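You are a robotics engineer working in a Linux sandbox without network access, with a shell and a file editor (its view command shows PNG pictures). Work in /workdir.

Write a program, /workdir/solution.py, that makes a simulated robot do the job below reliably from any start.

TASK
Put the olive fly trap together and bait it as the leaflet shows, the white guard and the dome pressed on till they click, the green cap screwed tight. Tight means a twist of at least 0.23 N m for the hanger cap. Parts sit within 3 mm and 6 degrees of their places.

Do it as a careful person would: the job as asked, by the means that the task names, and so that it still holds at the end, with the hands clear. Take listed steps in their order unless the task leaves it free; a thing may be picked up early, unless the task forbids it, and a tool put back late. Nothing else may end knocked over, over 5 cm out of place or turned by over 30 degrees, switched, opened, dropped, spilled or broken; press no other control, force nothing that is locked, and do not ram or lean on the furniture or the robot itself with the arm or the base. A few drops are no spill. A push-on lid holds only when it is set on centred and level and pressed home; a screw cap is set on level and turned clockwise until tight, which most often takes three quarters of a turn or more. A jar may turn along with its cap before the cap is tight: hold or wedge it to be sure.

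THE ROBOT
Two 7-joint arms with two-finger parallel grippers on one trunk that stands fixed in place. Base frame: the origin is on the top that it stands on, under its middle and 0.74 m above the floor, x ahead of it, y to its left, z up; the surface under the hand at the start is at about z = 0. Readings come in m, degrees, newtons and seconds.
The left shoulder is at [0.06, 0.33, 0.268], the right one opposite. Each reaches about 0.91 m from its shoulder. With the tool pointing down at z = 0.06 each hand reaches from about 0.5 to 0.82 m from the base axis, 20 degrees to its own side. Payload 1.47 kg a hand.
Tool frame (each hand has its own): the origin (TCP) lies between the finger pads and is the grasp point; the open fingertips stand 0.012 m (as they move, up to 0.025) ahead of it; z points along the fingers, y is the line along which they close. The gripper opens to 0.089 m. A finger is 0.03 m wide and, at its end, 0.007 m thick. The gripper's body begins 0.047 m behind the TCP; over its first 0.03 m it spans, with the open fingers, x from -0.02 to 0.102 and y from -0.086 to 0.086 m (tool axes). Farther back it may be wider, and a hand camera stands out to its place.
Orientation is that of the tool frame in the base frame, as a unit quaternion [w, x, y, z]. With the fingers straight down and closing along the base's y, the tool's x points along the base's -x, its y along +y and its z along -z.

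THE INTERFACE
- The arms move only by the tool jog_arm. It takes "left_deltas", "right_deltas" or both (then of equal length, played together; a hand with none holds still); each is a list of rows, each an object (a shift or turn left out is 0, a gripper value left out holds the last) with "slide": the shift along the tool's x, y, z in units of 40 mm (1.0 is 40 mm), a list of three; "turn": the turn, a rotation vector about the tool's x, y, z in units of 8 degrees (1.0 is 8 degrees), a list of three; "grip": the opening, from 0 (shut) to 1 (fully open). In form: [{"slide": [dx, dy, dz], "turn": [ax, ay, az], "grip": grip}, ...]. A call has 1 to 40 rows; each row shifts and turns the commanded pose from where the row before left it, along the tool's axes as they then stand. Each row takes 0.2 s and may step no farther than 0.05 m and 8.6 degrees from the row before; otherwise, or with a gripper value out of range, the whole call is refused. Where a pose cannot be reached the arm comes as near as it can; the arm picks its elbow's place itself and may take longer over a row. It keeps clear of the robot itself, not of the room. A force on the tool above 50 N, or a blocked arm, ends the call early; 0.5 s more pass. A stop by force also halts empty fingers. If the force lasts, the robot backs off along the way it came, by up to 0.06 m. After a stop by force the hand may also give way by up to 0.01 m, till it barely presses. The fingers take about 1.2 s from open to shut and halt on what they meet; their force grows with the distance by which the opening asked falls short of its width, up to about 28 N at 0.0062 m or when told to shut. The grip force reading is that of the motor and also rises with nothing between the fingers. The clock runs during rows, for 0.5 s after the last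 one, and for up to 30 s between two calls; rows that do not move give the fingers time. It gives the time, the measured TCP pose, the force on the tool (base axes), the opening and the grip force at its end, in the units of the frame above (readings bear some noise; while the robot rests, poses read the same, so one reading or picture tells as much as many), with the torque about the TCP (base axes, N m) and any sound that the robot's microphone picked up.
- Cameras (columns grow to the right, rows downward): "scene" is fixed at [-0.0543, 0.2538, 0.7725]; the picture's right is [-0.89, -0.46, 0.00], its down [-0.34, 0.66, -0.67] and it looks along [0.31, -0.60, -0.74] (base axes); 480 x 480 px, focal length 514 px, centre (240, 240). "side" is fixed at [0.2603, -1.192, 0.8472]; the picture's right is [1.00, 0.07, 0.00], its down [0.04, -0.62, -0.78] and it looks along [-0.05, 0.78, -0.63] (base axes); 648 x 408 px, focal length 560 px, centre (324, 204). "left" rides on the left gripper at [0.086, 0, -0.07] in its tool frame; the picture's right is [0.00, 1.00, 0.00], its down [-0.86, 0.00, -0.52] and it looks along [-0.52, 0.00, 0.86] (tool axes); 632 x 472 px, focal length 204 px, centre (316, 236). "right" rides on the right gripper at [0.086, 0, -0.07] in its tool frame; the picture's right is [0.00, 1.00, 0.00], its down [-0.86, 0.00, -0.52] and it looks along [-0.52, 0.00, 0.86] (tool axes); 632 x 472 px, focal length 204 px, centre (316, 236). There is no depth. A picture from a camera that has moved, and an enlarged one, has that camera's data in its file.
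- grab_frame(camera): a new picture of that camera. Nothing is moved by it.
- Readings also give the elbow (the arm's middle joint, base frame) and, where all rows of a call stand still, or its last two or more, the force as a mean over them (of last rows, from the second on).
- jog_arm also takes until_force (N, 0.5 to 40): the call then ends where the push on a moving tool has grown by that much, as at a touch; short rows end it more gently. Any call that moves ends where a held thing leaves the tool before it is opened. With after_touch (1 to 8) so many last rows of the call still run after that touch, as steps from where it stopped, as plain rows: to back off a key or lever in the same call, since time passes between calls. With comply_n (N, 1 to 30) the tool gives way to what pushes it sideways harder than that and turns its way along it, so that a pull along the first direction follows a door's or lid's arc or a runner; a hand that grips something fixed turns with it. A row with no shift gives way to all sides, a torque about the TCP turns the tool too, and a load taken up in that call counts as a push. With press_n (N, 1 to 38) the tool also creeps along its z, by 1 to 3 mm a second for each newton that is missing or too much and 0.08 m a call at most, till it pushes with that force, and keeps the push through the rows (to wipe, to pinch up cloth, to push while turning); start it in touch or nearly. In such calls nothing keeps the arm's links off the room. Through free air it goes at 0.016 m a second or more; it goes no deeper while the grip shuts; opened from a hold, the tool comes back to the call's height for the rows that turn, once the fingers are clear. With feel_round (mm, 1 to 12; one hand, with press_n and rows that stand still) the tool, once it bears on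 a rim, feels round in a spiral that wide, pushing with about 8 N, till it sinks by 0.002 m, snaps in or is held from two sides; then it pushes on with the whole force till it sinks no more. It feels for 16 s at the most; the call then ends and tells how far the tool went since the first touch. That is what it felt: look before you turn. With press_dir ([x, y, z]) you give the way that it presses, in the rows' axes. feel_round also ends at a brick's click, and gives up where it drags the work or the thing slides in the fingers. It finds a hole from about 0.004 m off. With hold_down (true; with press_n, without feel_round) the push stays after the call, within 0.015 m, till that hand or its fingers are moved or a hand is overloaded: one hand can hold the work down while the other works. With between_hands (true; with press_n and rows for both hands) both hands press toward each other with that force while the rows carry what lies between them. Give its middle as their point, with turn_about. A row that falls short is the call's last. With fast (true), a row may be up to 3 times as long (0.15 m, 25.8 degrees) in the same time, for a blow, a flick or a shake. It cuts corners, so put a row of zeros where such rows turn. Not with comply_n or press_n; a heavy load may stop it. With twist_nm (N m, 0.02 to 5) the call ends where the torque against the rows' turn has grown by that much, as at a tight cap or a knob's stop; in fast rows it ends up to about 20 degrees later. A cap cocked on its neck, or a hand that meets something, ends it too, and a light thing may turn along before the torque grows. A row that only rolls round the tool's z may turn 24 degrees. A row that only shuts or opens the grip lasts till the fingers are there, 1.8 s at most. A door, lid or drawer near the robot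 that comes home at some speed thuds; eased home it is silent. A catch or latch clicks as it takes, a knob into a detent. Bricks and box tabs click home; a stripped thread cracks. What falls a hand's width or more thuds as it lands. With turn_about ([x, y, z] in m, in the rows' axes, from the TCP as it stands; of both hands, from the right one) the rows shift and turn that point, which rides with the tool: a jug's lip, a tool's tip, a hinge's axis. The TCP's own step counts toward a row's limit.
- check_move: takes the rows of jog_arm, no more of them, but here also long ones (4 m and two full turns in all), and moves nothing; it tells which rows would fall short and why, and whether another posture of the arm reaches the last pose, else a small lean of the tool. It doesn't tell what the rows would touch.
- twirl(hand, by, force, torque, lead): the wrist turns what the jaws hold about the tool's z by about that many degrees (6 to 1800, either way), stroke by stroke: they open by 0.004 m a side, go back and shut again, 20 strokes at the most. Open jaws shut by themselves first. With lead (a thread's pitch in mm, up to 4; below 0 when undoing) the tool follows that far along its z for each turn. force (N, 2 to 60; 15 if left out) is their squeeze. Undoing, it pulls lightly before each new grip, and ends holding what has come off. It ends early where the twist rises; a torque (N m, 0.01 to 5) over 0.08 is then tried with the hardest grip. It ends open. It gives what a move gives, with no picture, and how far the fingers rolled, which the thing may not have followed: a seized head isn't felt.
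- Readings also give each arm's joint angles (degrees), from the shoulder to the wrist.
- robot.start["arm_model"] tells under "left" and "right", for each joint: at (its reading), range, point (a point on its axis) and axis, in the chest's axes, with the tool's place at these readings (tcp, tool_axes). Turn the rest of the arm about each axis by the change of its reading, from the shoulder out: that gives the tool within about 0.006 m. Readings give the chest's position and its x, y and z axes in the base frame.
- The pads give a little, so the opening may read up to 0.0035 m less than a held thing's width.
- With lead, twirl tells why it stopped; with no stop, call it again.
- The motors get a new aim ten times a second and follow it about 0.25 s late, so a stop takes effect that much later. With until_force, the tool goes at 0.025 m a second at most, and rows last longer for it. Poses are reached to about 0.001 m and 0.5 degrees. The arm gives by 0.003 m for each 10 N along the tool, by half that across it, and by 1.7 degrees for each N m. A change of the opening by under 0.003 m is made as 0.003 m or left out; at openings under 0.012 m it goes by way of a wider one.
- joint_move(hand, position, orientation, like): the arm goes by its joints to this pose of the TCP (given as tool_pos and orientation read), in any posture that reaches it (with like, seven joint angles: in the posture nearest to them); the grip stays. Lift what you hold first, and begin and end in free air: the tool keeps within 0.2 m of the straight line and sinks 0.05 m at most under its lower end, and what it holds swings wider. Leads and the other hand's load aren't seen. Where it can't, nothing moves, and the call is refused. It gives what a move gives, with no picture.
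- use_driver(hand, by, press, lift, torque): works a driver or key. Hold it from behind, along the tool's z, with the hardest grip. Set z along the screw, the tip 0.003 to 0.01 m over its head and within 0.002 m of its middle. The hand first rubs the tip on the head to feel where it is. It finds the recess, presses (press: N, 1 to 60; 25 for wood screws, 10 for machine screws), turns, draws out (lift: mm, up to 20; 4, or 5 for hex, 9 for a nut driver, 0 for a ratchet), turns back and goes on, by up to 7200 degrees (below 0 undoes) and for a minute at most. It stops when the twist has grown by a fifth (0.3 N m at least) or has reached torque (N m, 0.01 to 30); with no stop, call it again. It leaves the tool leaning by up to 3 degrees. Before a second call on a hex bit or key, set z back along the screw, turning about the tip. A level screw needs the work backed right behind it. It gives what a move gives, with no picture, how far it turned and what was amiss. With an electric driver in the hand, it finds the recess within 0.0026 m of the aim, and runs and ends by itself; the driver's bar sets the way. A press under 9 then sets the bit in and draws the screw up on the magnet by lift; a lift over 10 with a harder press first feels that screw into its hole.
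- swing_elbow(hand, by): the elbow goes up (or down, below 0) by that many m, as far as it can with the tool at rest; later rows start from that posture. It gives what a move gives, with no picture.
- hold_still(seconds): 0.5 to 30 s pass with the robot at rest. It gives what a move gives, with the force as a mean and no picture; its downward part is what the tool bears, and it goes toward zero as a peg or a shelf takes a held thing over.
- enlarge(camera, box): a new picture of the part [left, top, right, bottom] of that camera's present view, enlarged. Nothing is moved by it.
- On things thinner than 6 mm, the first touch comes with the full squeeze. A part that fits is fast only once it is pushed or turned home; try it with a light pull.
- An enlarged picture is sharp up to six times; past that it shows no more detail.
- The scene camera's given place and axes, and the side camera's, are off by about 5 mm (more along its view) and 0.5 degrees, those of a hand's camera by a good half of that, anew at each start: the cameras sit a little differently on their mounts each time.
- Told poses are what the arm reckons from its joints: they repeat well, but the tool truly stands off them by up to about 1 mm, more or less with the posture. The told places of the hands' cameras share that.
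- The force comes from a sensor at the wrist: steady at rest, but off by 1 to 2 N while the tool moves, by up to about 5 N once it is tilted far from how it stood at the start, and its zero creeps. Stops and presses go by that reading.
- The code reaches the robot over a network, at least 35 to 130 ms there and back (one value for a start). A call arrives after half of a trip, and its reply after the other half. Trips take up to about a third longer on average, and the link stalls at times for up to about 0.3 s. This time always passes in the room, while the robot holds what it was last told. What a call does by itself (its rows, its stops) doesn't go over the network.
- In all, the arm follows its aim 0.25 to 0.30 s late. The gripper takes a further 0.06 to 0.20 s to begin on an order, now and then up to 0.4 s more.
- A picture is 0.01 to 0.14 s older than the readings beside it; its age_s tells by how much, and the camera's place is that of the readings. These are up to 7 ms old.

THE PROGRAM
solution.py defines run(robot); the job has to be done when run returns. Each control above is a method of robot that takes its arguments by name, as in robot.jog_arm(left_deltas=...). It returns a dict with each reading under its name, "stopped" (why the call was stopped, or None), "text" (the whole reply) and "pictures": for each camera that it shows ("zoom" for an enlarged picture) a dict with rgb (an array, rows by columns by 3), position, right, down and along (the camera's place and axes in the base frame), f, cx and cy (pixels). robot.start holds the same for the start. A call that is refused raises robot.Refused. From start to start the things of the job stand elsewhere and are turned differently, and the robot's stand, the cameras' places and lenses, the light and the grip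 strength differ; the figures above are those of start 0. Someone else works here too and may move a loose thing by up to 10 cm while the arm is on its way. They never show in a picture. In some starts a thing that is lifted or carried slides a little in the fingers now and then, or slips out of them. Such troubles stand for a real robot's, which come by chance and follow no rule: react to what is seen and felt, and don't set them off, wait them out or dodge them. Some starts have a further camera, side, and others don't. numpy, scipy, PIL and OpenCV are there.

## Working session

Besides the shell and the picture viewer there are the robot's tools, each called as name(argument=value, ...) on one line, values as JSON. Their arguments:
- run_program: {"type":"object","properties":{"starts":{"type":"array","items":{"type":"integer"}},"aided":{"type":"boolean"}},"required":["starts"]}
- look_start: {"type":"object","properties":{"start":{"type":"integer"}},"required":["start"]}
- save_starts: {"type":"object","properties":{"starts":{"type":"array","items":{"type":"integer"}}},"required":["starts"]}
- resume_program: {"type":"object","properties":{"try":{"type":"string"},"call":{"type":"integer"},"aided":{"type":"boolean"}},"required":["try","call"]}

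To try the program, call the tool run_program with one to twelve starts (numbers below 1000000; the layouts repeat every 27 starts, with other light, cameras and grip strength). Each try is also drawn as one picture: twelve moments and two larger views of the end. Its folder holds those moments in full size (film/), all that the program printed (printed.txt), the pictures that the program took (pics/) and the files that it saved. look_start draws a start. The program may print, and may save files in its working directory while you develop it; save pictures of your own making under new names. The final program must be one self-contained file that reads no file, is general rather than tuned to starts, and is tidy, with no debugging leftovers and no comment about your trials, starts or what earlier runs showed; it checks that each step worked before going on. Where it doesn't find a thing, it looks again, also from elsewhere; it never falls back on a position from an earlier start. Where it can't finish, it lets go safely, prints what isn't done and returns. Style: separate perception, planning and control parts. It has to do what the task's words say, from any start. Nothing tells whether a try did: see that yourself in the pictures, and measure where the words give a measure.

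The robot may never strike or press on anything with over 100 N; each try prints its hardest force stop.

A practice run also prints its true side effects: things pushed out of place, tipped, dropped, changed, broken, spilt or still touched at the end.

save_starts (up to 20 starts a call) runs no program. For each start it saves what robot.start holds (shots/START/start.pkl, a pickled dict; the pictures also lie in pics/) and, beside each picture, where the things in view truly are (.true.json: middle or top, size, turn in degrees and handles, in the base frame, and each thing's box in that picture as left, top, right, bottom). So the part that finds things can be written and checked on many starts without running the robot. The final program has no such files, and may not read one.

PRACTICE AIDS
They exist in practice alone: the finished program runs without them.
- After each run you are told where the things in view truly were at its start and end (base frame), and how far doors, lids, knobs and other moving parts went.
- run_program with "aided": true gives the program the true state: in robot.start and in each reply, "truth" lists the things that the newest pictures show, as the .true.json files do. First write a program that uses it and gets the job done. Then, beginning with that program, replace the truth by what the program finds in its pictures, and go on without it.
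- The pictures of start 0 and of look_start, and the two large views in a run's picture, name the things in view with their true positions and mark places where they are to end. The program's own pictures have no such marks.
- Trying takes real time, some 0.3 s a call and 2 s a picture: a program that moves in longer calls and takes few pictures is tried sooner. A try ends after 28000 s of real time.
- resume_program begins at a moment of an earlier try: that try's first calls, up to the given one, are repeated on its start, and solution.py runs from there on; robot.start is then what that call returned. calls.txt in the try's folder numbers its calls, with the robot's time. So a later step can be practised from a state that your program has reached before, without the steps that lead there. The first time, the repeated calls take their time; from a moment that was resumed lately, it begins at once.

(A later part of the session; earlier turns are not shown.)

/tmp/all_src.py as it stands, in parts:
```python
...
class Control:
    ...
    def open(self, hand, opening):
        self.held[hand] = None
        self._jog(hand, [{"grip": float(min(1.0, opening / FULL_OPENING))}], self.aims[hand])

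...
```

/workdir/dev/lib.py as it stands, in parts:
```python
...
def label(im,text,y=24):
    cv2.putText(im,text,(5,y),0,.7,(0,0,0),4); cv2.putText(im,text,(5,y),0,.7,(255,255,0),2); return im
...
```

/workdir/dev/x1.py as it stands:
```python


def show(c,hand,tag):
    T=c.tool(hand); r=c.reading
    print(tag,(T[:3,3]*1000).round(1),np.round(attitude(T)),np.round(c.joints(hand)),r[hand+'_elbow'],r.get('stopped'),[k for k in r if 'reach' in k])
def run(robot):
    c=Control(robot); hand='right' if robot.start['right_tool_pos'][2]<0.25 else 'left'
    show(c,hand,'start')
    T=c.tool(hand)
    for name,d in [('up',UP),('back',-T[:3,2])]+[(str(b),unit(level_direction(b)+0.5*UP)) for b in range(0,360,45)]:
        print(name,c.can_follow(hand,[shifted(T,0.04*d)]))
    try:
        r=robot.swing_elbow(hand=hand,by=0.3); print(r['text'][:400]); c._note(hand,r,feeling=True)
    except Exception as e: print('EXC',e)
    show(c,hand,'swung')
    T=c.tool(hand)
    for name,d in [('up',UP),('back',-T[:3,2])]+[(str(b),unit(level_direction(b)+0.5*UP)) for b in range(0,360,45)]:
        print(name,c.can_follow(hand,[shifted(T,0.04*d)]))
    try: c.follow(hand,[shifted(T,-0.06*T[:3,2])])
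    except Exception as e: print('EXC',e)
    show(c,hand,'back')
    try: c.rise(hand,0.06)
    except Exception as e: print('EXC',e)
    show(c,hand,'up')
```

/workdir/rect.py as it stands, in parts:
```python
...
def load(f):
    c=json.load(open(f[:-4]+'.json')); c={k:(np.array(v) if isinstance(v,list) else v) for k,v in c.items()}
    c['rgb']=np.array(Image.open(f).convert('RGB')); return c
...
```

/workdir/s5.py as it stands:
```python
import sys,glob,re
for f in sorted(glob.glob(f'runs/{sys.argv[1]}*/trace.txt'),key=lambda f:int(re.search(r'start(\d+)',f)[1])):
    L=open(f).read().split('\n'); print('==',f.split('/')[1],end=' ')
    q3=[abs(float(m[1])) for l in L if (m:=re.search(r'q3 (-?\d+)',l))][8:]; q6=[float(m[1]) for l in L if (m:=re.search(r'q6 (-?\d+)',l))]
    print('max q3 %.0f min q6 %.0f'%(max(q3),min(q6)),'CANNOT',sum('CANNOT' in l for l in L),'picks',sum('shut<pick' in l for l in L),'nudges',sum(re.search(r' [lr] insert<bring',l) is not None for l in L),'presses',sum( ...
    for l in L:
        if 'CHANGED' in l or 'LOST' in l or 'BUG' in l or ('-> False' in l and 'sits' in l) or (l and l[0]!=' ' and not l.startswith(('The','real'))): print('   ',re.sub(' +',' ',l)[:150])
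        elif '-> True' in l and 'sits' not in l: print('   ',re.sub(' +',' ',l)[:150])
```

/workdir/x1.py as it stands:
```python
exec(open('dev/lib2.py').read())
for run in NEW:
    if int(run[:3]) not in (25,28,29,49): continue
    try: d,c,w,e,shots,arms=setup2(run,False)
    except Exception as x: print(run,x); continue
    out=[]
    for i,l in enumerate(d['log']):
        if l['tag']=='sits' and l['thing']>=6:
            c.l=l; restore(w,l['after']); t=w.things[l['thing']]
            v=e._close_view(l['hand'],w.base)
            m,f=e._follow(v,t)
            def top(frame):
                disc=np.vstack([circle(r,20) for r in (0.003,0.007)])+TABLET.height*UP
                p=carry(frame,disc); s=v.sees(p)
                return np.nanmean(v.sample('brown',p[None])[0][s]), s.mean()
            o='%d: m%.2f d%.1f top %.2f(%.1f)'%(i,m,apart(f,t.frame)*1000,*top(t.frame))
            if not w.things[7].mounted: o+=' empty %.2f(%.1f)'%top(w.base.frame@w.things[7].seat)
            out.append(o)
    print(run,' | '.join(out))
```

run_program(starts=[56,66,67,81,84,85,87,88,89,90,91,92])

```text
start 56: the program ran to its end; ended at 474 s after 355 calls; force stops 0; side effects: none; picture: runs/051_start56/film.png
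truly, at the start (base frame, m): fly trap base middle [0.213, -0.051, 0.021], turned 149.0 degrees; bait tablet middle [0.055, -0.231, 0.01], turned -179.0 degrees; bait tablet middle [0.442, 0.183, 0.01], turned -138.0 degrees; lure cage middle [0.292, 0.18, 0.024], turned -49.0 degrees; scent lure middle [0.385, -0.045, 0.026], turned 142.0 degrees; bee guard middle [0.344, 0.048, 0.007], turned 87.0 degrees; trap dome middle [0.277, -0.249, 0.054], turned -74.0 degrees; hanger cap middle [0.234, -0.416, 0.025], turned -145.0 degrees; fly trap leaflet middle [0.564, -0.119, 0.133], turned -90.0 degrees; left harvest box middle [0.59, 0.34, 0.038], turned -92.0 degrees
truly, at the end (base frame, m): fly trap base middle [0.22, -0.06, 0.021], turned 118.0 degrees; bait tablet middle [0.2, -0.025, 0.014], turned 179.0 degrees; bait tablet middle [0.239, -0.096, 0.014], turned 85.0 degrees; lure cage middle [0.22, -0.061, 0.128], turned -125.0 degrees; scent lure middle [0.221, -0.061, 0.134], turned 136.0 degrees; bee guard middle [0.22, -0.06, 0.04], turned 86.0 degrees; trap dome middle [0.22, -0.06, 0.084], turned -105.0 degrees; hanger cap middle [0.22, -0.06, 0.159], turned -88.0 degrees
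The cap took a twist of 0.41 N m.
The trap is put together and baited.
real 910 cpu 45 pictures 62

start 66: the program ran to its end; ended at 456 s after 353 calls; force stops 0; side effects: none; picture: runs/051_start66/film.png
truly, at the start (base frame, m): fly trap base middle [0.272, 0.183, 0.021], turned -87.0 degrees; bait tablet middle [0.222, 0.355, 0.01], turned -116.0 degrees; bait tablet middle [0.415, 0.128, 0.01], turned -156.0 degrees; lure cage middle [0.38, 0.278, 0.024], turned 7.0 degrees; scent lure middle [0.367, 0.35, 0.026], turned 84.0 degrees; bee guard middle [0.162, 0.192, 0.007], turned 117.0 degrees; trap dome middle [0.174, -0.043, 0.054], turned 140.0 degrees; hanger cap middle [0.18, -0.205, 0.025], turned 178.0 degrees; fly trap leaflet middle [0.548, 0.104, 0.133], turned -88.0 degrees; left harvest box middle [0.59, 0.54, 0.038], turned -92.0 degrees
truly, at the end (base frame, m): fly trap base middle [0.279, 0.187, 0.021], turned -135.0 degrees; bait tablet middle [0.307, 0.217, 0.014], turned 170.0 degrees; bait tablet middle [0.25, 0.159, 0.014], turned 100.0 degrees; lure cage middle [0.279, 0.187, 0.128], turned -40.0 degrees; scent lure middle [0.28, 0.186, 0.134], turned 12.0 degrees; bee guard middle [0.279, 0.187, 0.04], turned 82.0 degrees; trap dome middle [0.279, 0.187, 0.084], turned 93.0 degrees; hanger cap middle [0.279, 0.187, 0.159], turned -89.0 degrees
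hanger cap: things are not where they were
The cap took a twist of 0.37 N m.
The trap is put together and baited.
real 846 cpu 47 pictures 64

start 67: the program ran to its end; ended at 507 s after 365 calls; force stops 0; side effects: none; picture: runs/051_start67/film.png
truly, at the start (base frame, m): fly trap base middle [0.234, -0.216, 0.021], turned -147.0 degrees; bait tablet middle [0.197, -0.048, 0.01], turned -108.0 degrees; bait tablet middle [0.323, -0.338, 0.01], turned 170.0 degrees; lure cage middle [0.376, -0.135, 0.024], turned 165.0 degrees; scent lure middle [0.29, -0.099, 0.026], turned -32.0 degrees; bee guard middle [0.279, 0.036, 0.007], turned 17.0 degrees; trap dome middle [0.165, -0.468, 0.054], turned -177.0 degrees; hanger cap middle [0.293, -0.415, 0.025], turned -85.0 degrees; fly trap leaflet middle [0.59, -0.217, 0.133], turned -96.0 degrees; left harvest box middle [0.59, 0.24, 0.038], turned -92.0 degrees; right harvest box middle [0.59, -0.64, 0.038], turned -88.0 degrees
truly, at the end (base frame, m): fly trap base middle [0.324, 0.179, 0.021], turned 154.0 degrees; bait tablet middle [0.359, 0.163, 0.014], turned -133.0 degrees; bait tablet middle [0.287, 0.197, 0.014], turned -98.0 degrees; lure cage middle [0.324, 0.179, 0.128], turned 133.0 degrees; scent lure middle [0.325, 0.178, 0.134], turned -60.0 degrees; bee guard middle [0.324, 0.179, 0.04], turned -42.0 degrees; trap dome middle [0.324, 0.179, 0.084], turned 153.0 degrees; hanger cap middle [0.324, 0.179, 0.159], turned 68.0 degrees; filter head middle [0.32, 0.803, 0.015], turned 0.0 degrees
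tablet: it slipped out of the fingers
The cap took a twist of 0.39 N m.
The trap is put together and baited.
real 959 cpu 43 pictures 65

start 81: the program ran to its end; ended at 516 s after 408 calls; force stops 0; side effects: none; picture: runs/051_start81/film.png
truly, at the start (base frame, m): fly trap base middle [0.275, -0.156, 0.021], turned -170.0 degrees; bait tablet middle [0.2, -0.392, 0.01], turned 172.0 degrees; bait tablet middle [0.157, -0.182, 0.01], turned -30.0 degrees; lure cage middle [0.411, -0.123, 0.024], turned -59.0 degrees; scent lure middle [0.354, -0.051, 0.026], turned 86.0 degrees; bee guard middle [0.274, -0.001, 0.007], turned -111.0 degrees; trap dome middle [0.332, -0.349, 0.054], turned 179.0 degrees; hanger cap middle [0.251, -0.485, 0.025], turned 7.0 degrees; right harvest box middle [0.59, -0.64, 0.038], turned -88.0 degrees; fly trap leaflet middle [0.577, -0.208, 0.133], turned -88.0 degrees
truly, at the end (base frame, m): fly trap base middle [0.294, -0.155, 0.021], turned 105.0 degrees; bait tablet middle [0.282, -0.116, 0.014], turned 158.0 degrees; bait tablet middle [0.305, -0.193, 0.014], turned -120.0 degrees; lure cage middle [0.294, -0.155, 0.128], turned -134.0 degrees; scent lure middle [0.295, -0.155, 0.134], turned -10.0 degrees; bee guard middle [0.294, -0.155, 0.04], turned 177.0 degrees; trap dome middle [0.294, -0.155, 0.084], turned 124.0 degrees; hanger cap middle [0.294, -0.155, 0.159], turned 70.0 degrees; filter head middle [0.32, 0.803, 0.015], turned 0.0 degrees; drain plate middle [0.15, 0.889, 0.006], turned 0.0 degrees; feed plate middle [0.33, 0.889, 0.006], turned 0.0 degrees
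hanger cap: it slipped out of the fingers
The cap took a twist of 0.30 N m.
The trap is put together and baited.
real 986 cpu 49 pictures 64

start 84: the program ran to its end; ended at 450 s after 323 calls; force stops 0; side effects: none; picture: runs/051_start84/film.png
truly, at the start (base frame, m): fly trap base middle [0.284, 0.044, 0.021], turned -174.0 degrees; bait tablet middle [0.392, -0.047, 0.01], turned -161.0 degrees; bait tablet middle [0.159, -0.112, 0.01], turned 118.0 degrees; lure cage middle [0.156, 0.096, 0.024], turned -170.0 degrees; scent lure middle [0.213, -0.052, 0.026], turned -45.0 degrees; bee guard middle [0.251, 0.174, 0.007], turned -153.0 degrees; trap dome middle [0.221, -0.323, 0.054], turned -17.0 degrees; hanger cap middle [0.084, -0.078, 0.025], turned -73.0 degrees; fly trap leaflet middle [0.556, 0.014, 0.133], turned -90.0 degrees; right harvest box middle [0.59, -0.44, 0.038], turned -88.0 degrees
truly, at the end (base frame, m): fly trap base middle [0.292, 0.035, 0.021], turned 141.0 degrees; bait tablet middle [0.324, 0.01, 0.014], turned 55.0 degrees; bait tablet middle [0.261, 0.061, 0.014], turned 154.0 degrees; lure cage middle [0.292, 0.036, 0.128], turned 70.0 degrees; scent lure middle [0.294, 0.036, 0.134], turned -92.0 degrees; bee guard middle [0.292, 0.035, 0.04], turned 117.0 degrees; trap dome middle [0.292, 0.035, 0.084], turned -32.0 degrees; hanger cap middle [0.292, 0.035, 0.159], turned 18.0 degrees
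tablet: it does not show in its place
The cap took a twist of 0.36 N m.
The trap is put together and baited.
real 872 cpu 43 pictures 58

start 85: the program ran to its end; ended at 550 s after 436 calls; force stops 0; side effects: none; picture: runs/051_start85/film.png
truly, at the start (base frame, m): fly trap base middle [0.226, -0.081, 0.021], turned 178.0 degrees; bait tablet middle [0.388, -0.102, 0.01], turned 7.0 degrees; bait tablet middle [0.205, 0.099, 0.01], turned -21.0 degrees; lure cage middle [0.149, -0.272, 0.024], turned 3.0 degrees; scent lure middle [0.116, -0.001, 0.026], turned 35.0 degrees; bee guard middle [0.319, 0.046, 0.007], turned 92.0 degrees; trap dome middle [0.317, -0.281, 0.054], turned -80.0 degrees; hanger cap middle [0.367, -0.486, 0.025], turned -163.0 degrees; fly trap leaflet middle [0.556, -0.213, 0.133], turned -83.0 degrees; left harvest box middle [0.59, 0.24, 0.038], turned -92.0 degrees; right harvest box middle [0.59, -0.64, 0.038], turned -88.0 degrees
truly, at the end (base frame, m): fly trap base middle [0.231, -0.101, 0.021], turned 130.0 degrees; bait tablet middle [0.257, -0.132, 0.014], turned 76.0 degrees; bait tablet middle [0.205, -0.07, 0.014], turned 33.0 degrees; lure cage middle [0.23, -0.102, 0.128], turned -152.0 degrees; scent lure middle [0.231, -0.103, 0.134], turned -94.0 degrees; bee guard middle [0.231, -0.101, 0.04], turned 101.0 degrees; trap dome middle [0.231, -0.101, 0.084], turned 176.0 degrees; hanger cap middle [0.231, -0.101, 0.159], turned 54.0 degrees
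tablet: it slipped out of the fingers
tablet: it is not where it was
tablet: it is not where it was
bee guard: it slipped out of the fingers
The cap took a twist of 0.39 N m.
The trap is put together and baited.
real 1001 cpu 49 pictures 77

start 87: the program ran to its end; ended at 607 s after 446 calls; force stops 0; side effects: none; picture: runs/051_start87/film.png
truly, at the start (base frame, m): fly trap base middle [0.22, 0.172, 0.021], turned 89.0 degrees; bait tablet middle [0.108, 0.147, 0.01], turned 102.0 degrees; bait tablet middle [0.272, 0.363, 0.01], turned -136.0 degrees; lure cage middle [0.104, 0.2, 0.024], turned -43.0 degrees; scent lure middle [0.052, 0.198, 0.026], turned 141.0 degrees; bee guard middle [0.208, 0.373, 0.007], turned 72.0 degrees; trap dome middle [0.158, -0.024, 0.054], turned -10.0 degrees; hanger cap middle [0.169, -0.184, 0.025], turned -5.0 degrees; fly trap leaflet middle [0.545, 0.145, 0.133], turned -94.0 degrees; left harvest box middle [0.54, 0.59, 0.038], turned -92.0 degrees
truly, at the end (base frame, m): fly trap base middle [0.227, 0.165, 0.021], turned 13.0 degrees; bait tablet middle [0.266, 0.176, 0.014], turned 98.0 degrees; bait tablet middle [0.188, 0.157, 0.014], turned -166.0 degrees; lure cage middle [0.228, 0.166, 0.128], turned -23.0 degrees; scent lure middle [0.228, 0.165, 0.134], turned 68.0 degrees; bee guard middle [0.227, 0.165, 0.04], turned 42.0 degrees; trap dome middle [0.227, 0.165, 0.084], turned -115.0 degrees; hanger cap middle [0.227, 0.165, 0.159], turned 166.0 degrees
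tablet: the fingers did not close on it as they should
tablet: things are not where they were
tablet: it does not show in its place
tablet: the trap is not where it was
The cap took a twist of 0.42 N m.
The trap is put together and baited.
real 1095 cpu 62 pictures 78

start 88: the program ran to its end; ended at 567 s after 485 calls; force stops 0; side effects: none; picture: runs/051_start88/film.png
truly, at the start (base frame, m): fly trap base middle [0.155, -0.14, 0.021], turned 43.0 degrees; bait tablet middle [0.4, -0.019, 0.01], turned -114.0 degrees; bait tablet middle [0.334, -0.188, 0.01], turned -118.0 degrees; lure cage middle [0.197, 0.031, 0.024], turned -167.0 degrees; scent lure middle [0.132, -0.008, 0.026], turned -114.0 degrees; bee guard middle [0.369, -0.311, 0.007], turned -92.0 degrees; trap dome middle [0.207, -0.447, 0.054], turned -112.0 degrees; hanger cap middle [0.377, -0.538, 0.025], turned -77.0 degrees; fly trap leaflet middle [0.569, -0.265, 0.133], turned -82.0 degrees; left harvest box middle [0.59, 0.19, 0.038], turned -92.0 degrees; right harvest box middle [0.59, -0.69, 0.038], turned -88.0 degrees
truly, at the end (base frame, m): fly trap base middle [0.183, -0.161, 0.021], turned -47.0 degrees; bait tablet middle [0.154, -0.132, 0.014], turned 120.0 degrees; bait tablet middle [0.211, -0.19, 0.014], turned 76.0 degrees; lure cage middle [0.182, -0.161, 0.128], turned 125.0 degrees; scent lure middle [0.182, -0.16, 0.134], turned 150.0 degrees; bee guard middle [0.183, -0.161, 0.04], turned -78.0 degrees; trap dome middle [0.183, -0.161, 0.084], turned 22.0 degrees; hanger cap middle [0.183, -0.161, 0.159], turned 117.0 degrees; feed plate middle [0.33, 0.839, 0.006], turned 0.0 degrees
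tablet: it slipped out of the fingers
hanger cap: things are not where they were
The cap took a twist of 0.34 N m.
The trap is put together and baited.
real 1046 cpu 62 pictures 63

start 89: the program ran to its end; ended at 503 s after 390 calls; force stops 0; side effects: none; picture: runs/051_start89/film.png
truly, at the start (base frame, m): fly trap base middle [0.262, -0.257, 0.021], turned -92.0 degrees; bait tablet middle [0.225, -0.142, 0.01], turned 160.0 degrees; bait tablet middle [0.208, -0.06, 0.01], turned 101.0 degrees; lure cage middle [0.388, -0.165, 0.024], turned 156.0 degrees; scent lure middle [0.458, -0.109, 0.026], turned -51.0 degrees; bee guard middle [0.114, -0.229, 0.007], turned -130.0 degrees; trap dome middle [0.241, -0.438, 0.054], turned 86.0 degrees; hanger cap middle [0.428, -0.436, 0.025], turned 132.0 degrees; fly trap leaflet middle [0.597, -0.274, 0.133], turned -90.0 degrees; right harvest box middle [0.59, -0.69, 0.038], turned -88.0 degrees; left harvest box middle [0.59, 0.19, 0.038], turned -92.0 degrees
truly, at the end (base frame, m): fly trap base middle [0.304, -0.218, 0.021], turned -138.0 degrees; bait tablet middle [0.273, -0.245, 0.014], turned 68.0 degrees; bait tablet middle [0.332, -0.19, 0.014], turned 37.0 degrees; lure cage middle [0.303, -0.218, 0.128], turned 8.0 degrees; scent lure middle [0.302, -0.218, 0.134], turned -72.0 degrees; bee guard middle [0.304, -0.218, 0.04], turned 109.0 degrees; trap dome middle [0.304, -0.218, 0.084], turned -168.0 degrees; hanger cap middle [0.304, -0.218, 0.159], turned -89.0 degrees; filter head middle [0.32, 0.753, 0.015], turned 0.0 degrees; drain plate middle [0.15, 0.839, 0.006], turned 0.0 degrees
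tablet: it slipped out of the fingers
hanger cap: it slipped out of the fingers
The cap took a twist of 0.38 N m.
The trap is put together and baited.
real 966 cpu 45 pictures 71

start 90: the program ran to its end; ended at 453 s after 330 calls; force stops 0; side effects: none; picture: runs/051_start90/film.png
truly, at the start (base frame, m): fly trap base middle [0.301, -0.26, 0.021], turned 179.0 degrees; bait tablet middle [0.129, -0.133, 0.01], turned -98.0 degrees; bait tablet middle [0.14, -0.22, 0.01], turned -49.0 degrees; lure cage middle [0.283, -0.097, 0.024], turned -121.0 degrees; scent lure middle [0.254, -0.17, 0.026], turned 94.0 degrees; bee guard middle [0.2, -0.08, 0.007], turned -66.0 degrees; trap dome middle [0.261, -0.426, 0.054], turned -4.0 degrees; hanger cap middle [0.202, -0.624, 0.025], turned 16.0 degrees; fly trap leaflet middle [0.524, -0.256, 0.133], turned -84.0 degrees; left harvest box middle [0.54, 0.19, 0.038], turned -92.0 degrees; right harvest box middle [0.54, -0.69, 0.038], turned -88.0 degrees
truly, at the end (base frame, m): fly trap base middle [0.286, 0.187, 0.021], turned 137.0 degrees; bait tablet middle [0.316, 0.16, 0.014], turned -8.0 degrees; bait tablet middle [0.256, 0.214, 0.014], turned -121.0 degrees; lure cage middle [0.286, 0.188, 0.128], turned 107.0 degrees; scent lure middle [0.285, 0.189, 0.134], turned -17.0 degrees; bee guard middle [0.286, 0.187, 0.04], turned -122.0 degrees; trap dome middle [0.286, 0.187, 0.084], turned -31.0 degrees; hanger cap middle [0.286, 0.187, 0.159], turned -158.0 degrees
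The cap took a twist of 0.38 N m.
The trap is put together and baited.
real 885 cpu 41 pictures 59

start 91: the program ran to its end; ended at 530 s after 382 calls; force stops 0; side effects: none; picture: runs/051_start91/film.png
truly, at the start (base frame, m): fly trap base middle [0.18, 0.084, 0.021], turned 52.0 degrees; bait tablet middle [0.239, 0.355, 0.01], turned 111.0 degrees; bait tablet middle [0.24, 0.274, 0.01], turned 15.0 degrees; lure cage middle [0.382, 0.461, 0.024], turned 66.0 degrees; scent lure middle [0.32, 0.224, 0.026], turned -105.0 degrees; bee guard middle [0.322, 0.139, 0.007], turned 171.0 degrees; trap dome middle [0.365, -0.114, 0.054], turned -23.0 degrees; hanger cap middle [0.21, -0.294, 0.025], turned 39.0 degrees; fly trap leaflet middle [0.614, 0.111, 0.133], turned -89.0 degrees; left harvest box middle [0.59, 0.54, 0.038], turned -92.0 degrees; right harvest box middle [0.59, -0.34, 0.038], turned -88.0 degrees
truly, at the end (base frame, m): fly trap base middle [0.185, 0.075, 0.021], turned 16.0 degrees; bait tablet middle [0.145, 0.063, 0.014], turned 117.0 degrees; bait tablet middle [0.223, 0.086, 0.014], turned 30.0 degrees; lure cage middle [0.184, 0.074, 0.128], turned -125.0 degrees; scent lure middle [0.183, 0.075, 0.134], turned -92.0 degrees; bee guard middle [0.185, 0.075, 0.04], turned -68.0 degrees; trap dome middle [0.185, 0.075, 0.084], turned -99.0 degrees; hanger cap middle [0.185, 0.075, 0.159], turned 145.0 degrees
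tablet: it is not where it was
bee guard: it slipped out of the fingers
dome: it slipped out of the fingers
The cap took a twist of 0.35 N m.
The trap is put together and baited.
real 997 cpu 51 pictures 69

start 92: the program ran to its end; ended at 553 s after 433 calls; force stops 0; side effects: none; picture: runs/051_start92/film.png
truly, at the start (base frame, m): fly trap base middle [0.221, -0.221, 0.021], turned -32.0 degrees; bait tablet middle [0.198, 0.027, 0.01], turned 140.0 degrees; bait tablet middle [0.03, -0.089, 0.01], turned -89.0 degrees; lure cage middle [0.067, 0.1, 0.024], turned -48.0 degrees; scent lure middle [0.199, -0.095, 0.026], turned 85.0 degrees; bee guard middle [0.052, -0.179, 0.007], turned -113.0 degrees; trap dome middle [0.282, -0.414, 0.054], turned 104.0 degrees; hanger cap middle [0.018, -0.462, 0.025], turned -121.0 degrees; fly trap leaflet middle [0.554, -0.131, 0.133], turned -93.0 degrees; right harvest box middle [0.54, -0.59, 0.038], turned -88.0 degrees; left harvest box middle [0.54, 0.29, 0.038], turned -92.0 degrees
truly, at the end (base frame, m): fly trap base middle [0.333, -0.168, 0.021], turned -98.0 degrees; bait tablet middle [0.327, -0.207, 0.014], turned 45.0 degrees; bait tablet middle [0.338, -0.128, 0.014], turned 97.0 degrees; lure cage middle [0.334, -0.168, 0.128], turned 163.0 degrees; scent lure middle [0.334, -0.168, 0.134], turned 75.0 degrees; bee guard middle [0.333, -0.168, 0.04], turned 91.0 degrees; trap dome middle [0.333, -0.168, 0.084], turned 53.0 degrees; hanger cap middle [0.333, -0.168, 0.159], turned 35.0 degrees; filter head middle [0.27, 0.853, 0.015], turned 0.0 degrees
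lure cage: it is not where it was
lure cage: things are not where they were
The cap took a twist of 0.38 N m.
The trap is put together and baited.
real 1033 cpu 52 pictures 77
```

```bash
cd /workdir && cp -r src src_051 && python s5.py 051; sed -i 's/not in (25,28,29,49)/not in (51,)/' x1.py; python x1.py 2>&1 | grep -v Warn
```

```text
== 051_start56 max q3 53 min q6 26 CANNOT 0 picks 11 nudges 0 presses 2 regrips 5
     #55 hold hanger cap -> CHANGED [-1.3, -0.0, 0.9] lean -0 
== 051_start66 max q3 31 min q6 29 CANNOT 0 picks 11 nudges 0 presses 4 regrips 5
     #55 hold hanger cap -> CHANGED [-1.3, -0.0, 1.4] lean -0 
     #56 glance -> True hanger cap [21.7, 1.0, 0.0] turn 3
    hanger cap: things are not where they were
== 051_start67 max q3 103 min q6 24 CANNOT 0 picks 11 nudges 0 presses 3 regrips 5
    tablet: it slipped out of the fingers
     #19 glance -> True tablet at [363.0, -278.0, 10.0] tilt 0 h 0
     #40 hold dome -> CHANGED [-0.4, -0.0, 5.3] lean -0 
== 051_start81 max q3 38 min q6 24 CANNOT 0 picks 11 nudges 0 presses 4 regrips 5
    hanger cap: it slipped out of the fingers
     #56 glance -> True hanger cap at [396.0, -301.0, 20.0] tilt 0 h 0
== 051_start84 max q3 40 min q6 27 CANNOT 0 picks 9 nudges 0 presses 4 regrips 5
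     #11 sits tablet -> False base [-0.9, -0.1, 0.0] turn 12
    tablet: it does not show in its place
== 051_start85 max q3 77 min q6 15 CANNOT 2 picks 13 nudges 0 presses 4 regrips 5
    tablet: it slipped out of the fingers
     #15 glance -> True base [2.9, 1.9, 0.0] turn 0; scent lure [2.9, 2.7, 0.0] turn 0; tablet at [213.0, -49.0, 14.0] tilt 0 h 0
     #18 watch tablet -> True tablet [-0.9, 0.8, 0.4] turn 139
    tablet: it is not where it was
     #24 watch tablet -> True tablet [0.2, 0.5, -0.0] turn 148
    tablet: it is not where it was
     #28 hold tablet -> CHANGED [-0.6, -0.0, 1.7] lean 0 
    bee guard: it slipped out of the fingers
     #38 glance -> True base [2.7, 2.0, 0.0] turn 0; bee guard at [280.0, 18.0, 7.0] tilt 0 h 0
== 051_start87 max q3 35 min q6 21 CANNOT 0 picks 14 nudges 0 presses 3 regrips 5
    tablet: the fingers did not close on it as they should
     #13 glance -> True tablet [40.9, -53.1, 0.0] turn 60
    tablet: things are not where they were
     #20 sits tablet -> False base [-0.3, 0.1, 0.0] turn 31
    tablet: it does not show in its place
     #21 watch base -> True base [-0.5, 0.3, 0.0] turn 30
    tablet: the trap is not where it was
     #71 hold hanger cap -> CHANGED [-1.7, -0.0, 0.7] lean -0 
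== 051_start88 max q3 61 min q6 30 CANNOT 0 picks 10 nudges 0 presses 4 regrips 8
    tablet: it slipped out of the fingers
     #9 glance -> True base at [180.0, -130.0, 21.0] tilt 0 h 44
     #26 hold bee guard -> CHANGED [7.5, 0.0, -3.4] lean -0 
     #54 hold hanger cap -> CHANGED [-6.5, -0.0, 7.8] lean 0 
     #55 glance -> True hanger cap [-5.1, 29.4, 0.0] turn 103
    hanger cap: things are not where they were
== 051_start89 max q3 51 min q6 14 CANNOT 0 picks 12 nudges 1 presses 4 regrips 5
    tablet: it slipped out of the fingers
     #9 glance -> True base at [286.0, -216.0, 21.0] tilt 0 h 87
    hanger cap: it slipped out of the fingers
     #55 glance -> True hanger cap at [289.0, -856.0, 25.0] tilt 90 h 122
== 051_start90 max q3 130 min q6 24 CANNOT 0 picks 10 nudges 0 presses 4 regrips 5
== 051_start91 max q3 66 min q6 14 CANNOT 0 picks 11 nudges 0 presses 3 regrips 5
     #17 watch tablet -> True tablet LOST
    tablet: it is not where it was
     #18 glance -> True tablet at [317.0, 312.0, 10.0] tilt 0 h 0
    bee guard: it slipped out of the fingers
     #29 glance -> True bee guard at [287.0, 129.0, 7.0] tilt 0 h 0
    dome: it slipped out of the fingers
     #40 glance -> True dome at [337.0, -99.0, 54.0] tilt 0 h 0
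     #62 hold hanger cap -> CHANGED [-1.1, -0.0, 1.1] lean 0 
== 051_start92 max q3 81 min q6 19 CANNOT 6 picks 12 nudges 3 presses 3 regrips 5
     #43 watch lure cage -> True lure cage [14.8, 20.6, 0.0] turn 0
    lure cage: it is not where it was
     #44 glance -> True lure cage [34.2, 49.0, 0.0] turn 0
    lure cage: things are not where they were
     #53 hold lure cage -> CHANGED [-1.3, -0.0, 1.9] lean -0 
     #70 hold hanger cap -> CHANGED [-0.5, -0.0, 1.5] lean -0 
051_start56 15: m0.69 d0.3 top 1.00(1.0) empty 0.00(1.0) | 24: m0.68 d0.7 top 0.99(1.0)
051_start66 11: m0.80 d0.6 top 1.00(1.0) empty 0.00(1.0) | 20: m0.76 d0.6 top 1.00(1.0)
051_start67 15: m0.67 d1.5 top 1.00(1.0) empty 0.00(1.0) | 26: m0.52 d1.3 top 0.99(1.0)
051_start81 15: m0.79 d0.3 top 0.99(1.0) empty 0.00(1.0) | 25: m0.58 d1.4 top 1.00(1.0)
051_start84 11: m0.74 d8.3 top 0.53(1.0) empty 0.00(1.0) | 13: m0.83 d1.0 top 1.00(1.0) empty 0.06(1.0) | 19: m0.64 d0.9 top 1.00(1.0)
051_start85 11: m0.78 d0.7 top 1.00(1.0) empty 0.00(1.0) | 34: m0.72 d0.6 top 0.99(1.0)
051_start87 20: m0.18 d6.3 top 0.51(1.0) empty 0.00(0.3) | 23: m0.71 d1.1 top 1.00(1.0) empty 0.12(1.0) | 33: m0.41 d1.6 top 1.00(1.0)
051_start88 16: m0.65 d0.8 top 1.00(1.0) empty 0.00(1.0) | 22: m0.75 d1.4 top 0.99(1.0)
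051_start89 16: m0.92 d0.4 top 1.00(1.0) empty 0.00(1.0) | 22: m0.83 d0.6 top 1.00(1.0)
051_start90 15: m0.91 d0.9 top 1.00(1.0) empty 0.00(1.0) | 24: m0.45 d2.1 top 0.95(1.0)
051_start91 15: m0.62 d3.1 top 1.00(1.0) empty 0.01(1.0) | 25: m0.48 d5.2 top 0.98(1.0)
051_start92 15: m0.73 d1.7 top 1.00(1.0) empty 0.00(1.0) | 25: m0.85 d1.7 top 1.00(1.0)
```

```bash
cd /workdir && cat u4.py; cat > x2.py <<'E'
exec(open('dev/lib2.py').read())
ims=[]
for a in sys.argv[1:]:
    run,i=a.split(':'); d=load(run); l=d['log'][int(i)]
    im=cv2.resize(rgb(l),(632,472)); ims.append(label(im.copy(),a+' '+l['tag']))
while len(ims)%2: ims.append(ims[0]*0)
cv2.imwrite('v/a.png',np.vstack([np.hstack(ims[i:i+2]) for i in range(0,len(ims),2)])[:,:,::-1])
E
python x2.py 051_start84:11 051_start87:20 051_start87:12 051_start87:11; grep -n -A28 "#10 " runs/051_start87/trace.txt | cut -c1-170 | head -50
```

```text
exec(open('/workdir/dev/lib2.py').read())
def setup3(run):
    d=load(run); arms=arms_of(d['start']); c=FakeControl(); c.l=d['log'][0]; w=World(np.vstack([mast_spheres(),column_spheres(arms)]))
    class R(FakeRobot):
        def __init__(s,c,d): s.c=c; s.start={'pictures':{h:picture(d['log'][0]) for h in HANDS}}
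    e=Eyes(R(c,d),c,arms,w); S=d['stock']; e.table_colours,e.mounts,w.leaflet_front,w.box_front=S['colours'],S['mounts'],S['leaflet'],S['boxes']
    return d,c,w,e,arms
if __name__=='__main__' and sys.argv[0]=='u4.py':
  d,c,w,e,arms=setup3(sys.argv[1]); th=w.things[int(sys.argv[2])]; ims=[]
  for i in map(int,sys.argv[3:]):
    l=c.l=d['log'][i]; restore(w,l.get('after',l)); v=e._view(l['hand']); f=th.frame
    if f is not None: print(i,'tilt %.0f'%th.tilt,'facing %.2f'%(unit(v.eye-th.middle)@f[:3,2]),np.round([e._spoke_evidence(v,f),e._spoke_evidence(v,GUARD.turned_over(f))],2),'match %.2f'%v.score(w.figure(th),f,e._others(v,th)))
    ims.append(cv2.resize(draw(v,rgb(l).copy(),[v.silhouette(th.shape,f)] if f is not None else [],r=2),(400,300)))
  while len(ims)%3: ims.append(ims[0]*0)
  cv2.imwrite('v/a.png',np.vstack([np.hstack(ims[i:i+3]) for i in range(0,len(ims),3)])[...,::-1])
34:     #10 glance  -> False  
35-    87.4 r pick<take_something<bring    p[335.7, 240.2, 72.8] y-180 l -0 w39.2 F[-0.2, 0.8, 0.4] Tz-0.01 q3 1 q6 55 q7 65  
36-     #11 watch tablet -> False  tablet [7.6, -9.1, 0.0] turn 0
37-    88.4 r pick<take_something<bring    p[343.2, 230.6, 68.4] y-180 l -0 w39.2 F[0.1, -0.1, -0.1] Tz-0.01 q3 1 q6 53 q7 64  
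38-    90.6 r feel_down<pick<take_something p[343.6, 230.5, 37.9] y-180 l -0 w39.2 F[-0.3, 0.3, 0.1] Tz-0.01 q3 1 q6 50 q7 64  
39-     #12 refine tablet -> None  
40-    92.2 r shut<pick<take_something     p[343.6, 230.5, 37.9] y-180 l -0 w0.0 F[-0.1, 0.4, -0.1] Tz-0.01 q3 1 q6 50 q7 64  
41-    93.7 r open<pick<take_something     p[343.6, 230.5, 37.9] y-180 l -0 w38.8 F[-0.2, 0.4, -0.1] Tz-0.01 q3 1 q6 50 q7 64  
42-tablet: the fingers did not close on it as they should
43-    95.4 r back_off<regain              p[342.9, 229.9, 107.7] y-180 l -0 w38.8 F[0.1, -0.5, -0.2] Tz0.00 q3 1 q6 58 q7 64  
44-    97.6 r lift_to<back_off<regain      p[343.2, 229.8, 199.8] y-180 l -0 w38.8 F[0.5, 0.4, -0.3] Tz0.00 q3 2 q6 70 q7 64  
45-    98.6 r open<pick<take_something     p[343.4, 229.9, 199.8] y-180 l -0 w38.8 F[0.4, 0.2, -0.2] Tz0.00 q3 2 q6 70 q7 64  
46-   100.3 r pick<take_something<bring    p[344.3, 228.1, 200.4] y-150 l  0 w38.8 F[0.0, 0.1, 0.1] Tz0.00 q3 7 q6 71 q7 35  
47-     #13 glance  -> True  tablet [40.9, -53.1, 0.0] turn 60
48-tablet: things are not where they were
49-   102.0 r open<pick<take_something     p[344.5, 228.0, 200.3] y-150 l  0 w38.8 F[-0.3, 0.1, 0.1] Tz-0.01 q3 7 q6 71 q7 35  
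50-   104.0 r pick<take_something<bring    p[387.3, 173.1, 200.1] y-105 l -0 w38.8 F[0.1, 0.0, 0.3] Tz0.00 q3 14 q6 68 q7 -14  
51-     #15 glance  -> False  
52-   106.1 r pick<take_something<bring    p[388.3, 173.4, 73.1] y-105 l -0 w38.8 F[0.0, 0.1, -0.1] Tz0.00 q3 11 q6 51 q7 -13  
53-     #16 watch tablet -> False  tablet [0.1, -0.0, 0.0] turn 0
54-   107.1 r pick<take_something<bring    p[387.9, 172.6, 67.5] y-105 l -0 w38.8 F[0.2, 0.2, 0.1] Tz0.00 q3 11 q6 50 q7 -13  
55-   109.4 r feel_down<pick<take_something p[388.3, 173.0, 37.9] y-105 l -0 w38.8 F[-0.3, 0.2, 0.0] Tz0.00 q3 10 q6 47 q7 -12  
56-     #17 refine tablet -> None  tablet [-0.0, 0.1, 0.0] turn 0
57-   111.0 r shut<pick<take_something     p[388.3, 172.9, 38.2] y-105 l -0 w20.3 F[-0.1, 0.3, 0.4] Tz-0.01 q3 10 q6 47 q7 -13  
58-   114.0 r line_up<insert<bring         p[219.6, 208.2, 91.8] y -90 l  0 w20.3 F[-0.1, 0.2, 0.0] Tz0.00 q3 18 q6 49 q7 -9  
59-     #18 hold tablet -> same  
60-     #19 watch base -> False  base [-0.5, -0.9, 0.0] turn 0
61-   115.4 r line_up<insert<bring         p[219.2, 207.3, 91.8] y -90 l  0 w20.3 F[0.0, 0.1, -0.3] Tz0.00 q3 18 q6 49 q7 -9  
62-   117.0 r weigh<insert<bring           p[219.3, 207.4, 92.0] y -90 l  0 w20.3 F[-0.1, 0.1, -0.2] Tz0.00 q3 18 q6 49 q7 -9  
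```

View /workdir/v/a.png

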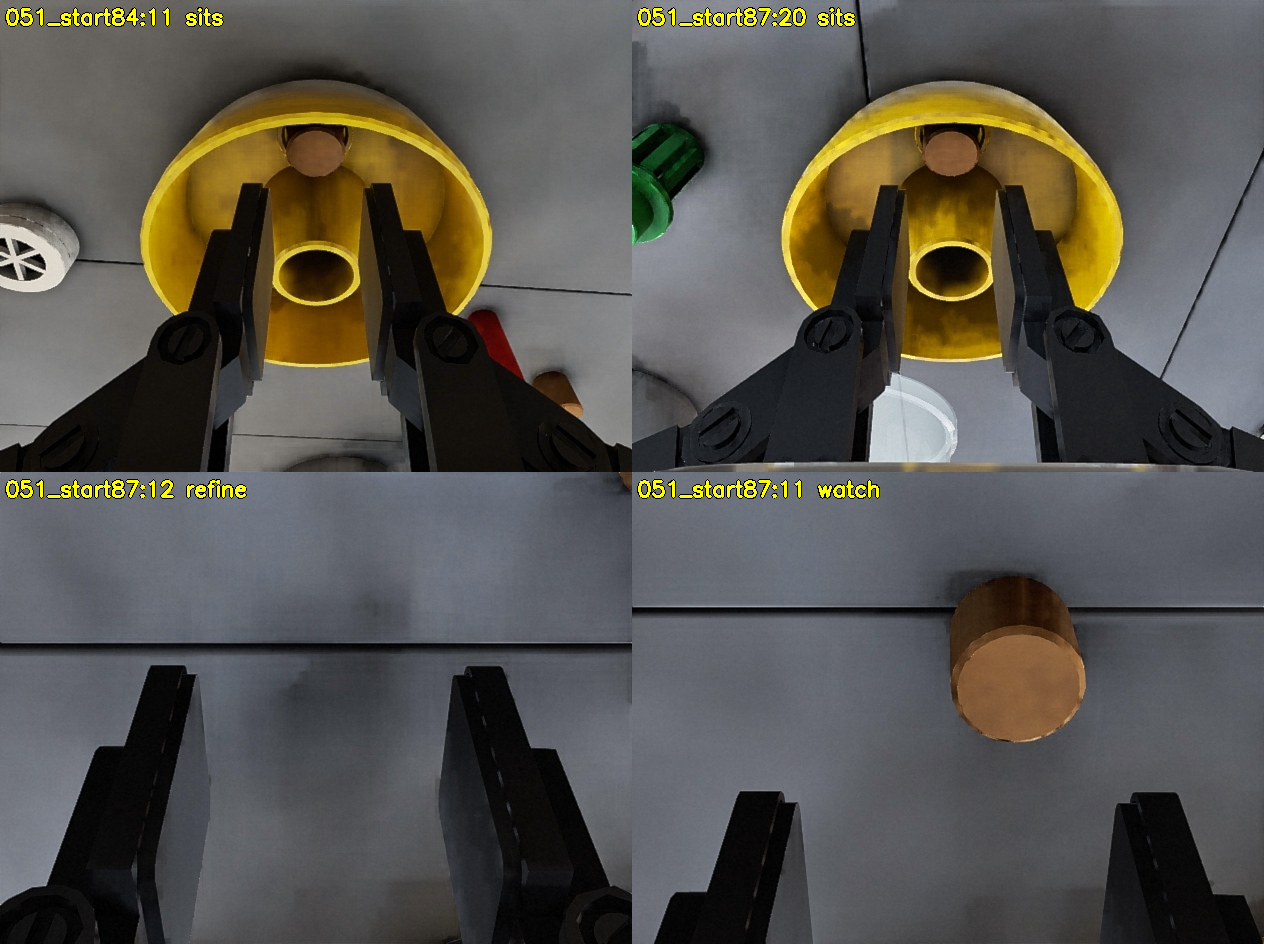

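```bash
cd /workdir && grep -A200 "weigh<insert" runs/051_start81/trace.txt | tail -48 | cut -c1-150 | grep -v "open<\|grip_cap<scr.*w6[01]"; echo; grep -h "took a twist" runs/0{29,49,51}*/printed.txt | awk '{printf "%s ",$7}'
```

```text
   443.1 r shut<grip_cap<screw_tight    p[282.0, -163.5, 163.7] y -68 l  0 w50.4 F[0.0, -0.5, 0.4] Tz0.00 q3 -1 q6 56 q7 -75  
   446.5 r roll<screw_tight<mount       p[283.8, -161.2, 162.3] y-242 l -0 w50.4 F[2.6, 0.7, 11.5] Tz0.03 q3 34 q6 60 q7 79  
   454.1 r shut<grip_cap<screw_tight    p[284.6, -161.1, 164.0] y -64 l -0 w50.4 F[0.1, -0.6, 0.4] Tz-0.01 q3 -3 q6 56 q7 -78  
   457.9 r roll<screw_tight<mount       p[285.6, -160.4, 162.6] y-241 l  0 w50.4 F[-0.1, -1.2, 10.1] Tz0.03 q3 32 q6 59 q7 79  
   465.7 r shut<grip_cap<screw_tight    p[286.1, -160.7, 164.4] y -62 l -0 w50.4 F[0.5, -0.6, 0.3] Tz-0.01 q3 -5 q6 56 q7 -78  
   469.9 r roll<screw_tight<mount       p[288.3, -158.6, 162.9] y-241 l -0 w50.4 F[1.6, 1.0, 10.2] Tz0.03 q3 31 q6 58 q7 79  
   477.6 r shut<grip_cap<screw_tight    p[288.6, -158.7, 163.4] y -62 l  0 w50.4 F[0.6, -0.4, -0.5] Tz-0.01 q3 -5 q6 55 q7 -78  
   480.5 r roll<screw_tight<mount       p[290.8, -156.7, 162.4] y-213 l -0 w50.4 F[0.0, -1.2, 1.2] Tz0.01 q3 25 q6 57 q7 56 stopped in row 12 (right h
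   488.6 r shut<grip_cap<screw_tight    p[291.2, -156.9, 145.5] y -57 l  0 w50.0 F[0.1, -0.3, 0.9] Tz-0.01 q3 -6 q6 51 q7 -83  
   490.8 r bear<screw_tight<mount       p[295.0, -153.7, 143.3] y -57 l -0 w50.0 F[-3.4, -3.7, 27.0] Tz0.07 q3 -7 q6 50 q7 -83  
   492.4 r bear<screw_tight<mount       p[296.2, -152.9, 143.0] y -61 l -0 w50.0 F[-3.6, -3.2, 30.1] Tz0.28 q3 -6 q6 49 q7 -79  
   494.1 r bear<screw_tight<mount       p[296.9, -152.5, 143.2] y -66 l -0 w50.0 F[-1.9, -2.4, 31.3] Tz0.35 q3 -5 q6 49 q7 -74  
   495.7 r bear<screw_tight<mount       p[297.4, -152.6, 143.1] y -71 l -0 w50.0 F[-1.2, -1.8, 28.9] Tz0.39 q3 -4 q6 49 q7 -70  
   497.3 r bear<screw_tight<mount       p[297.5, -153.2, 143.2] y -76 l -0 w50.0 F[-0.1, -4.5, 31.3] Tz0.37 q3 -3 q6 49 q7 -65  
   498.9 r bear<screw_tight<mount       p[297.5, -152.8, 143.2] y -81 l -0 w50.0 F[1.4, -0.4, 27.9] Tz0.34 q3 -2 q6 49 q7 -61  
   500.6 r bear<screw_tight<mount       p[297.4, -152.8, 143.1] y -86 l -0 w50.0 F[0.9, 0.6, 27.7] Tz0.34 q3 -1 q6 49 q7 -57  
   502.2 r bear<screw_tight<mount       p[297.7, -152.9, 143.1] y -91 l -0 w50.0 F[0.8, -2.6, 29.9] Tz0.31 q3 0 q6 49 q7 -52  
   503.8 r bear<screw_tight<mount       p[297.8, -153.3, 143.1] y -96 l -0 w50.0 F[0.6, -1.0, 30.3] Tz0.31 q3 1 q6 49 q7 -48  
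   505.4 r bear<screw_tight<mount       p[297.5, -152.7, 143.0] y-101 l -0 w50.0 F[0.6, -2.8, 30.1] Tz0.38 q3 2 q6 49 q7 -43  
   507.1 r bear<screw_tight<mount       p[297.4, -152.9, 143.0] y-106 l -1 w50.0 F[1.1, -2.2, 30.2] Tz0.37 q3 3 q6 49 q7 -38  
The cap took a twist of 0.30 N m.
   511.3 r mount                        p[292.9, -156.9, 228.9] y-107 l  0 w61.9 F[0.2, -0.5, 0.0] Tz-0.01 q3 2 q6 68 q7 -38  
     #63 sits hanger cap -> True  base [-4.2, -2.5, 0.0] turn 0
   512.6 r lift_to<leap<rest            p[292.7, -156.6, 250.0] y-107 l  0 w61.9 F[0.1, -0.6, 0.2] Tz-0.01 q3 2 q6 71 q7 -38  
   515.5 r leap<rest<withdraw           p[179.4, -658.7, 349.7] y-250 l  0 w61.9 F[-0.2, -0.2, -0.1] Tz-0.02 q3 -2 q6 84 q7 1  
The trap is put together and baited.
real 986 cpu 49 pictures 64

0.39 0.38 0.40 0.40 0.36 0.36 0.41 0.37 0.36 0.39 0.36 0.36 0.38 0.34 0.35 0.35 0.36 0.39 0.36 0.36 0.36 0.43 0.41 0.37 0.39 0.30 0.36 0.39 0.42 0.34 0.38 0.38 0.35 0.38 
```

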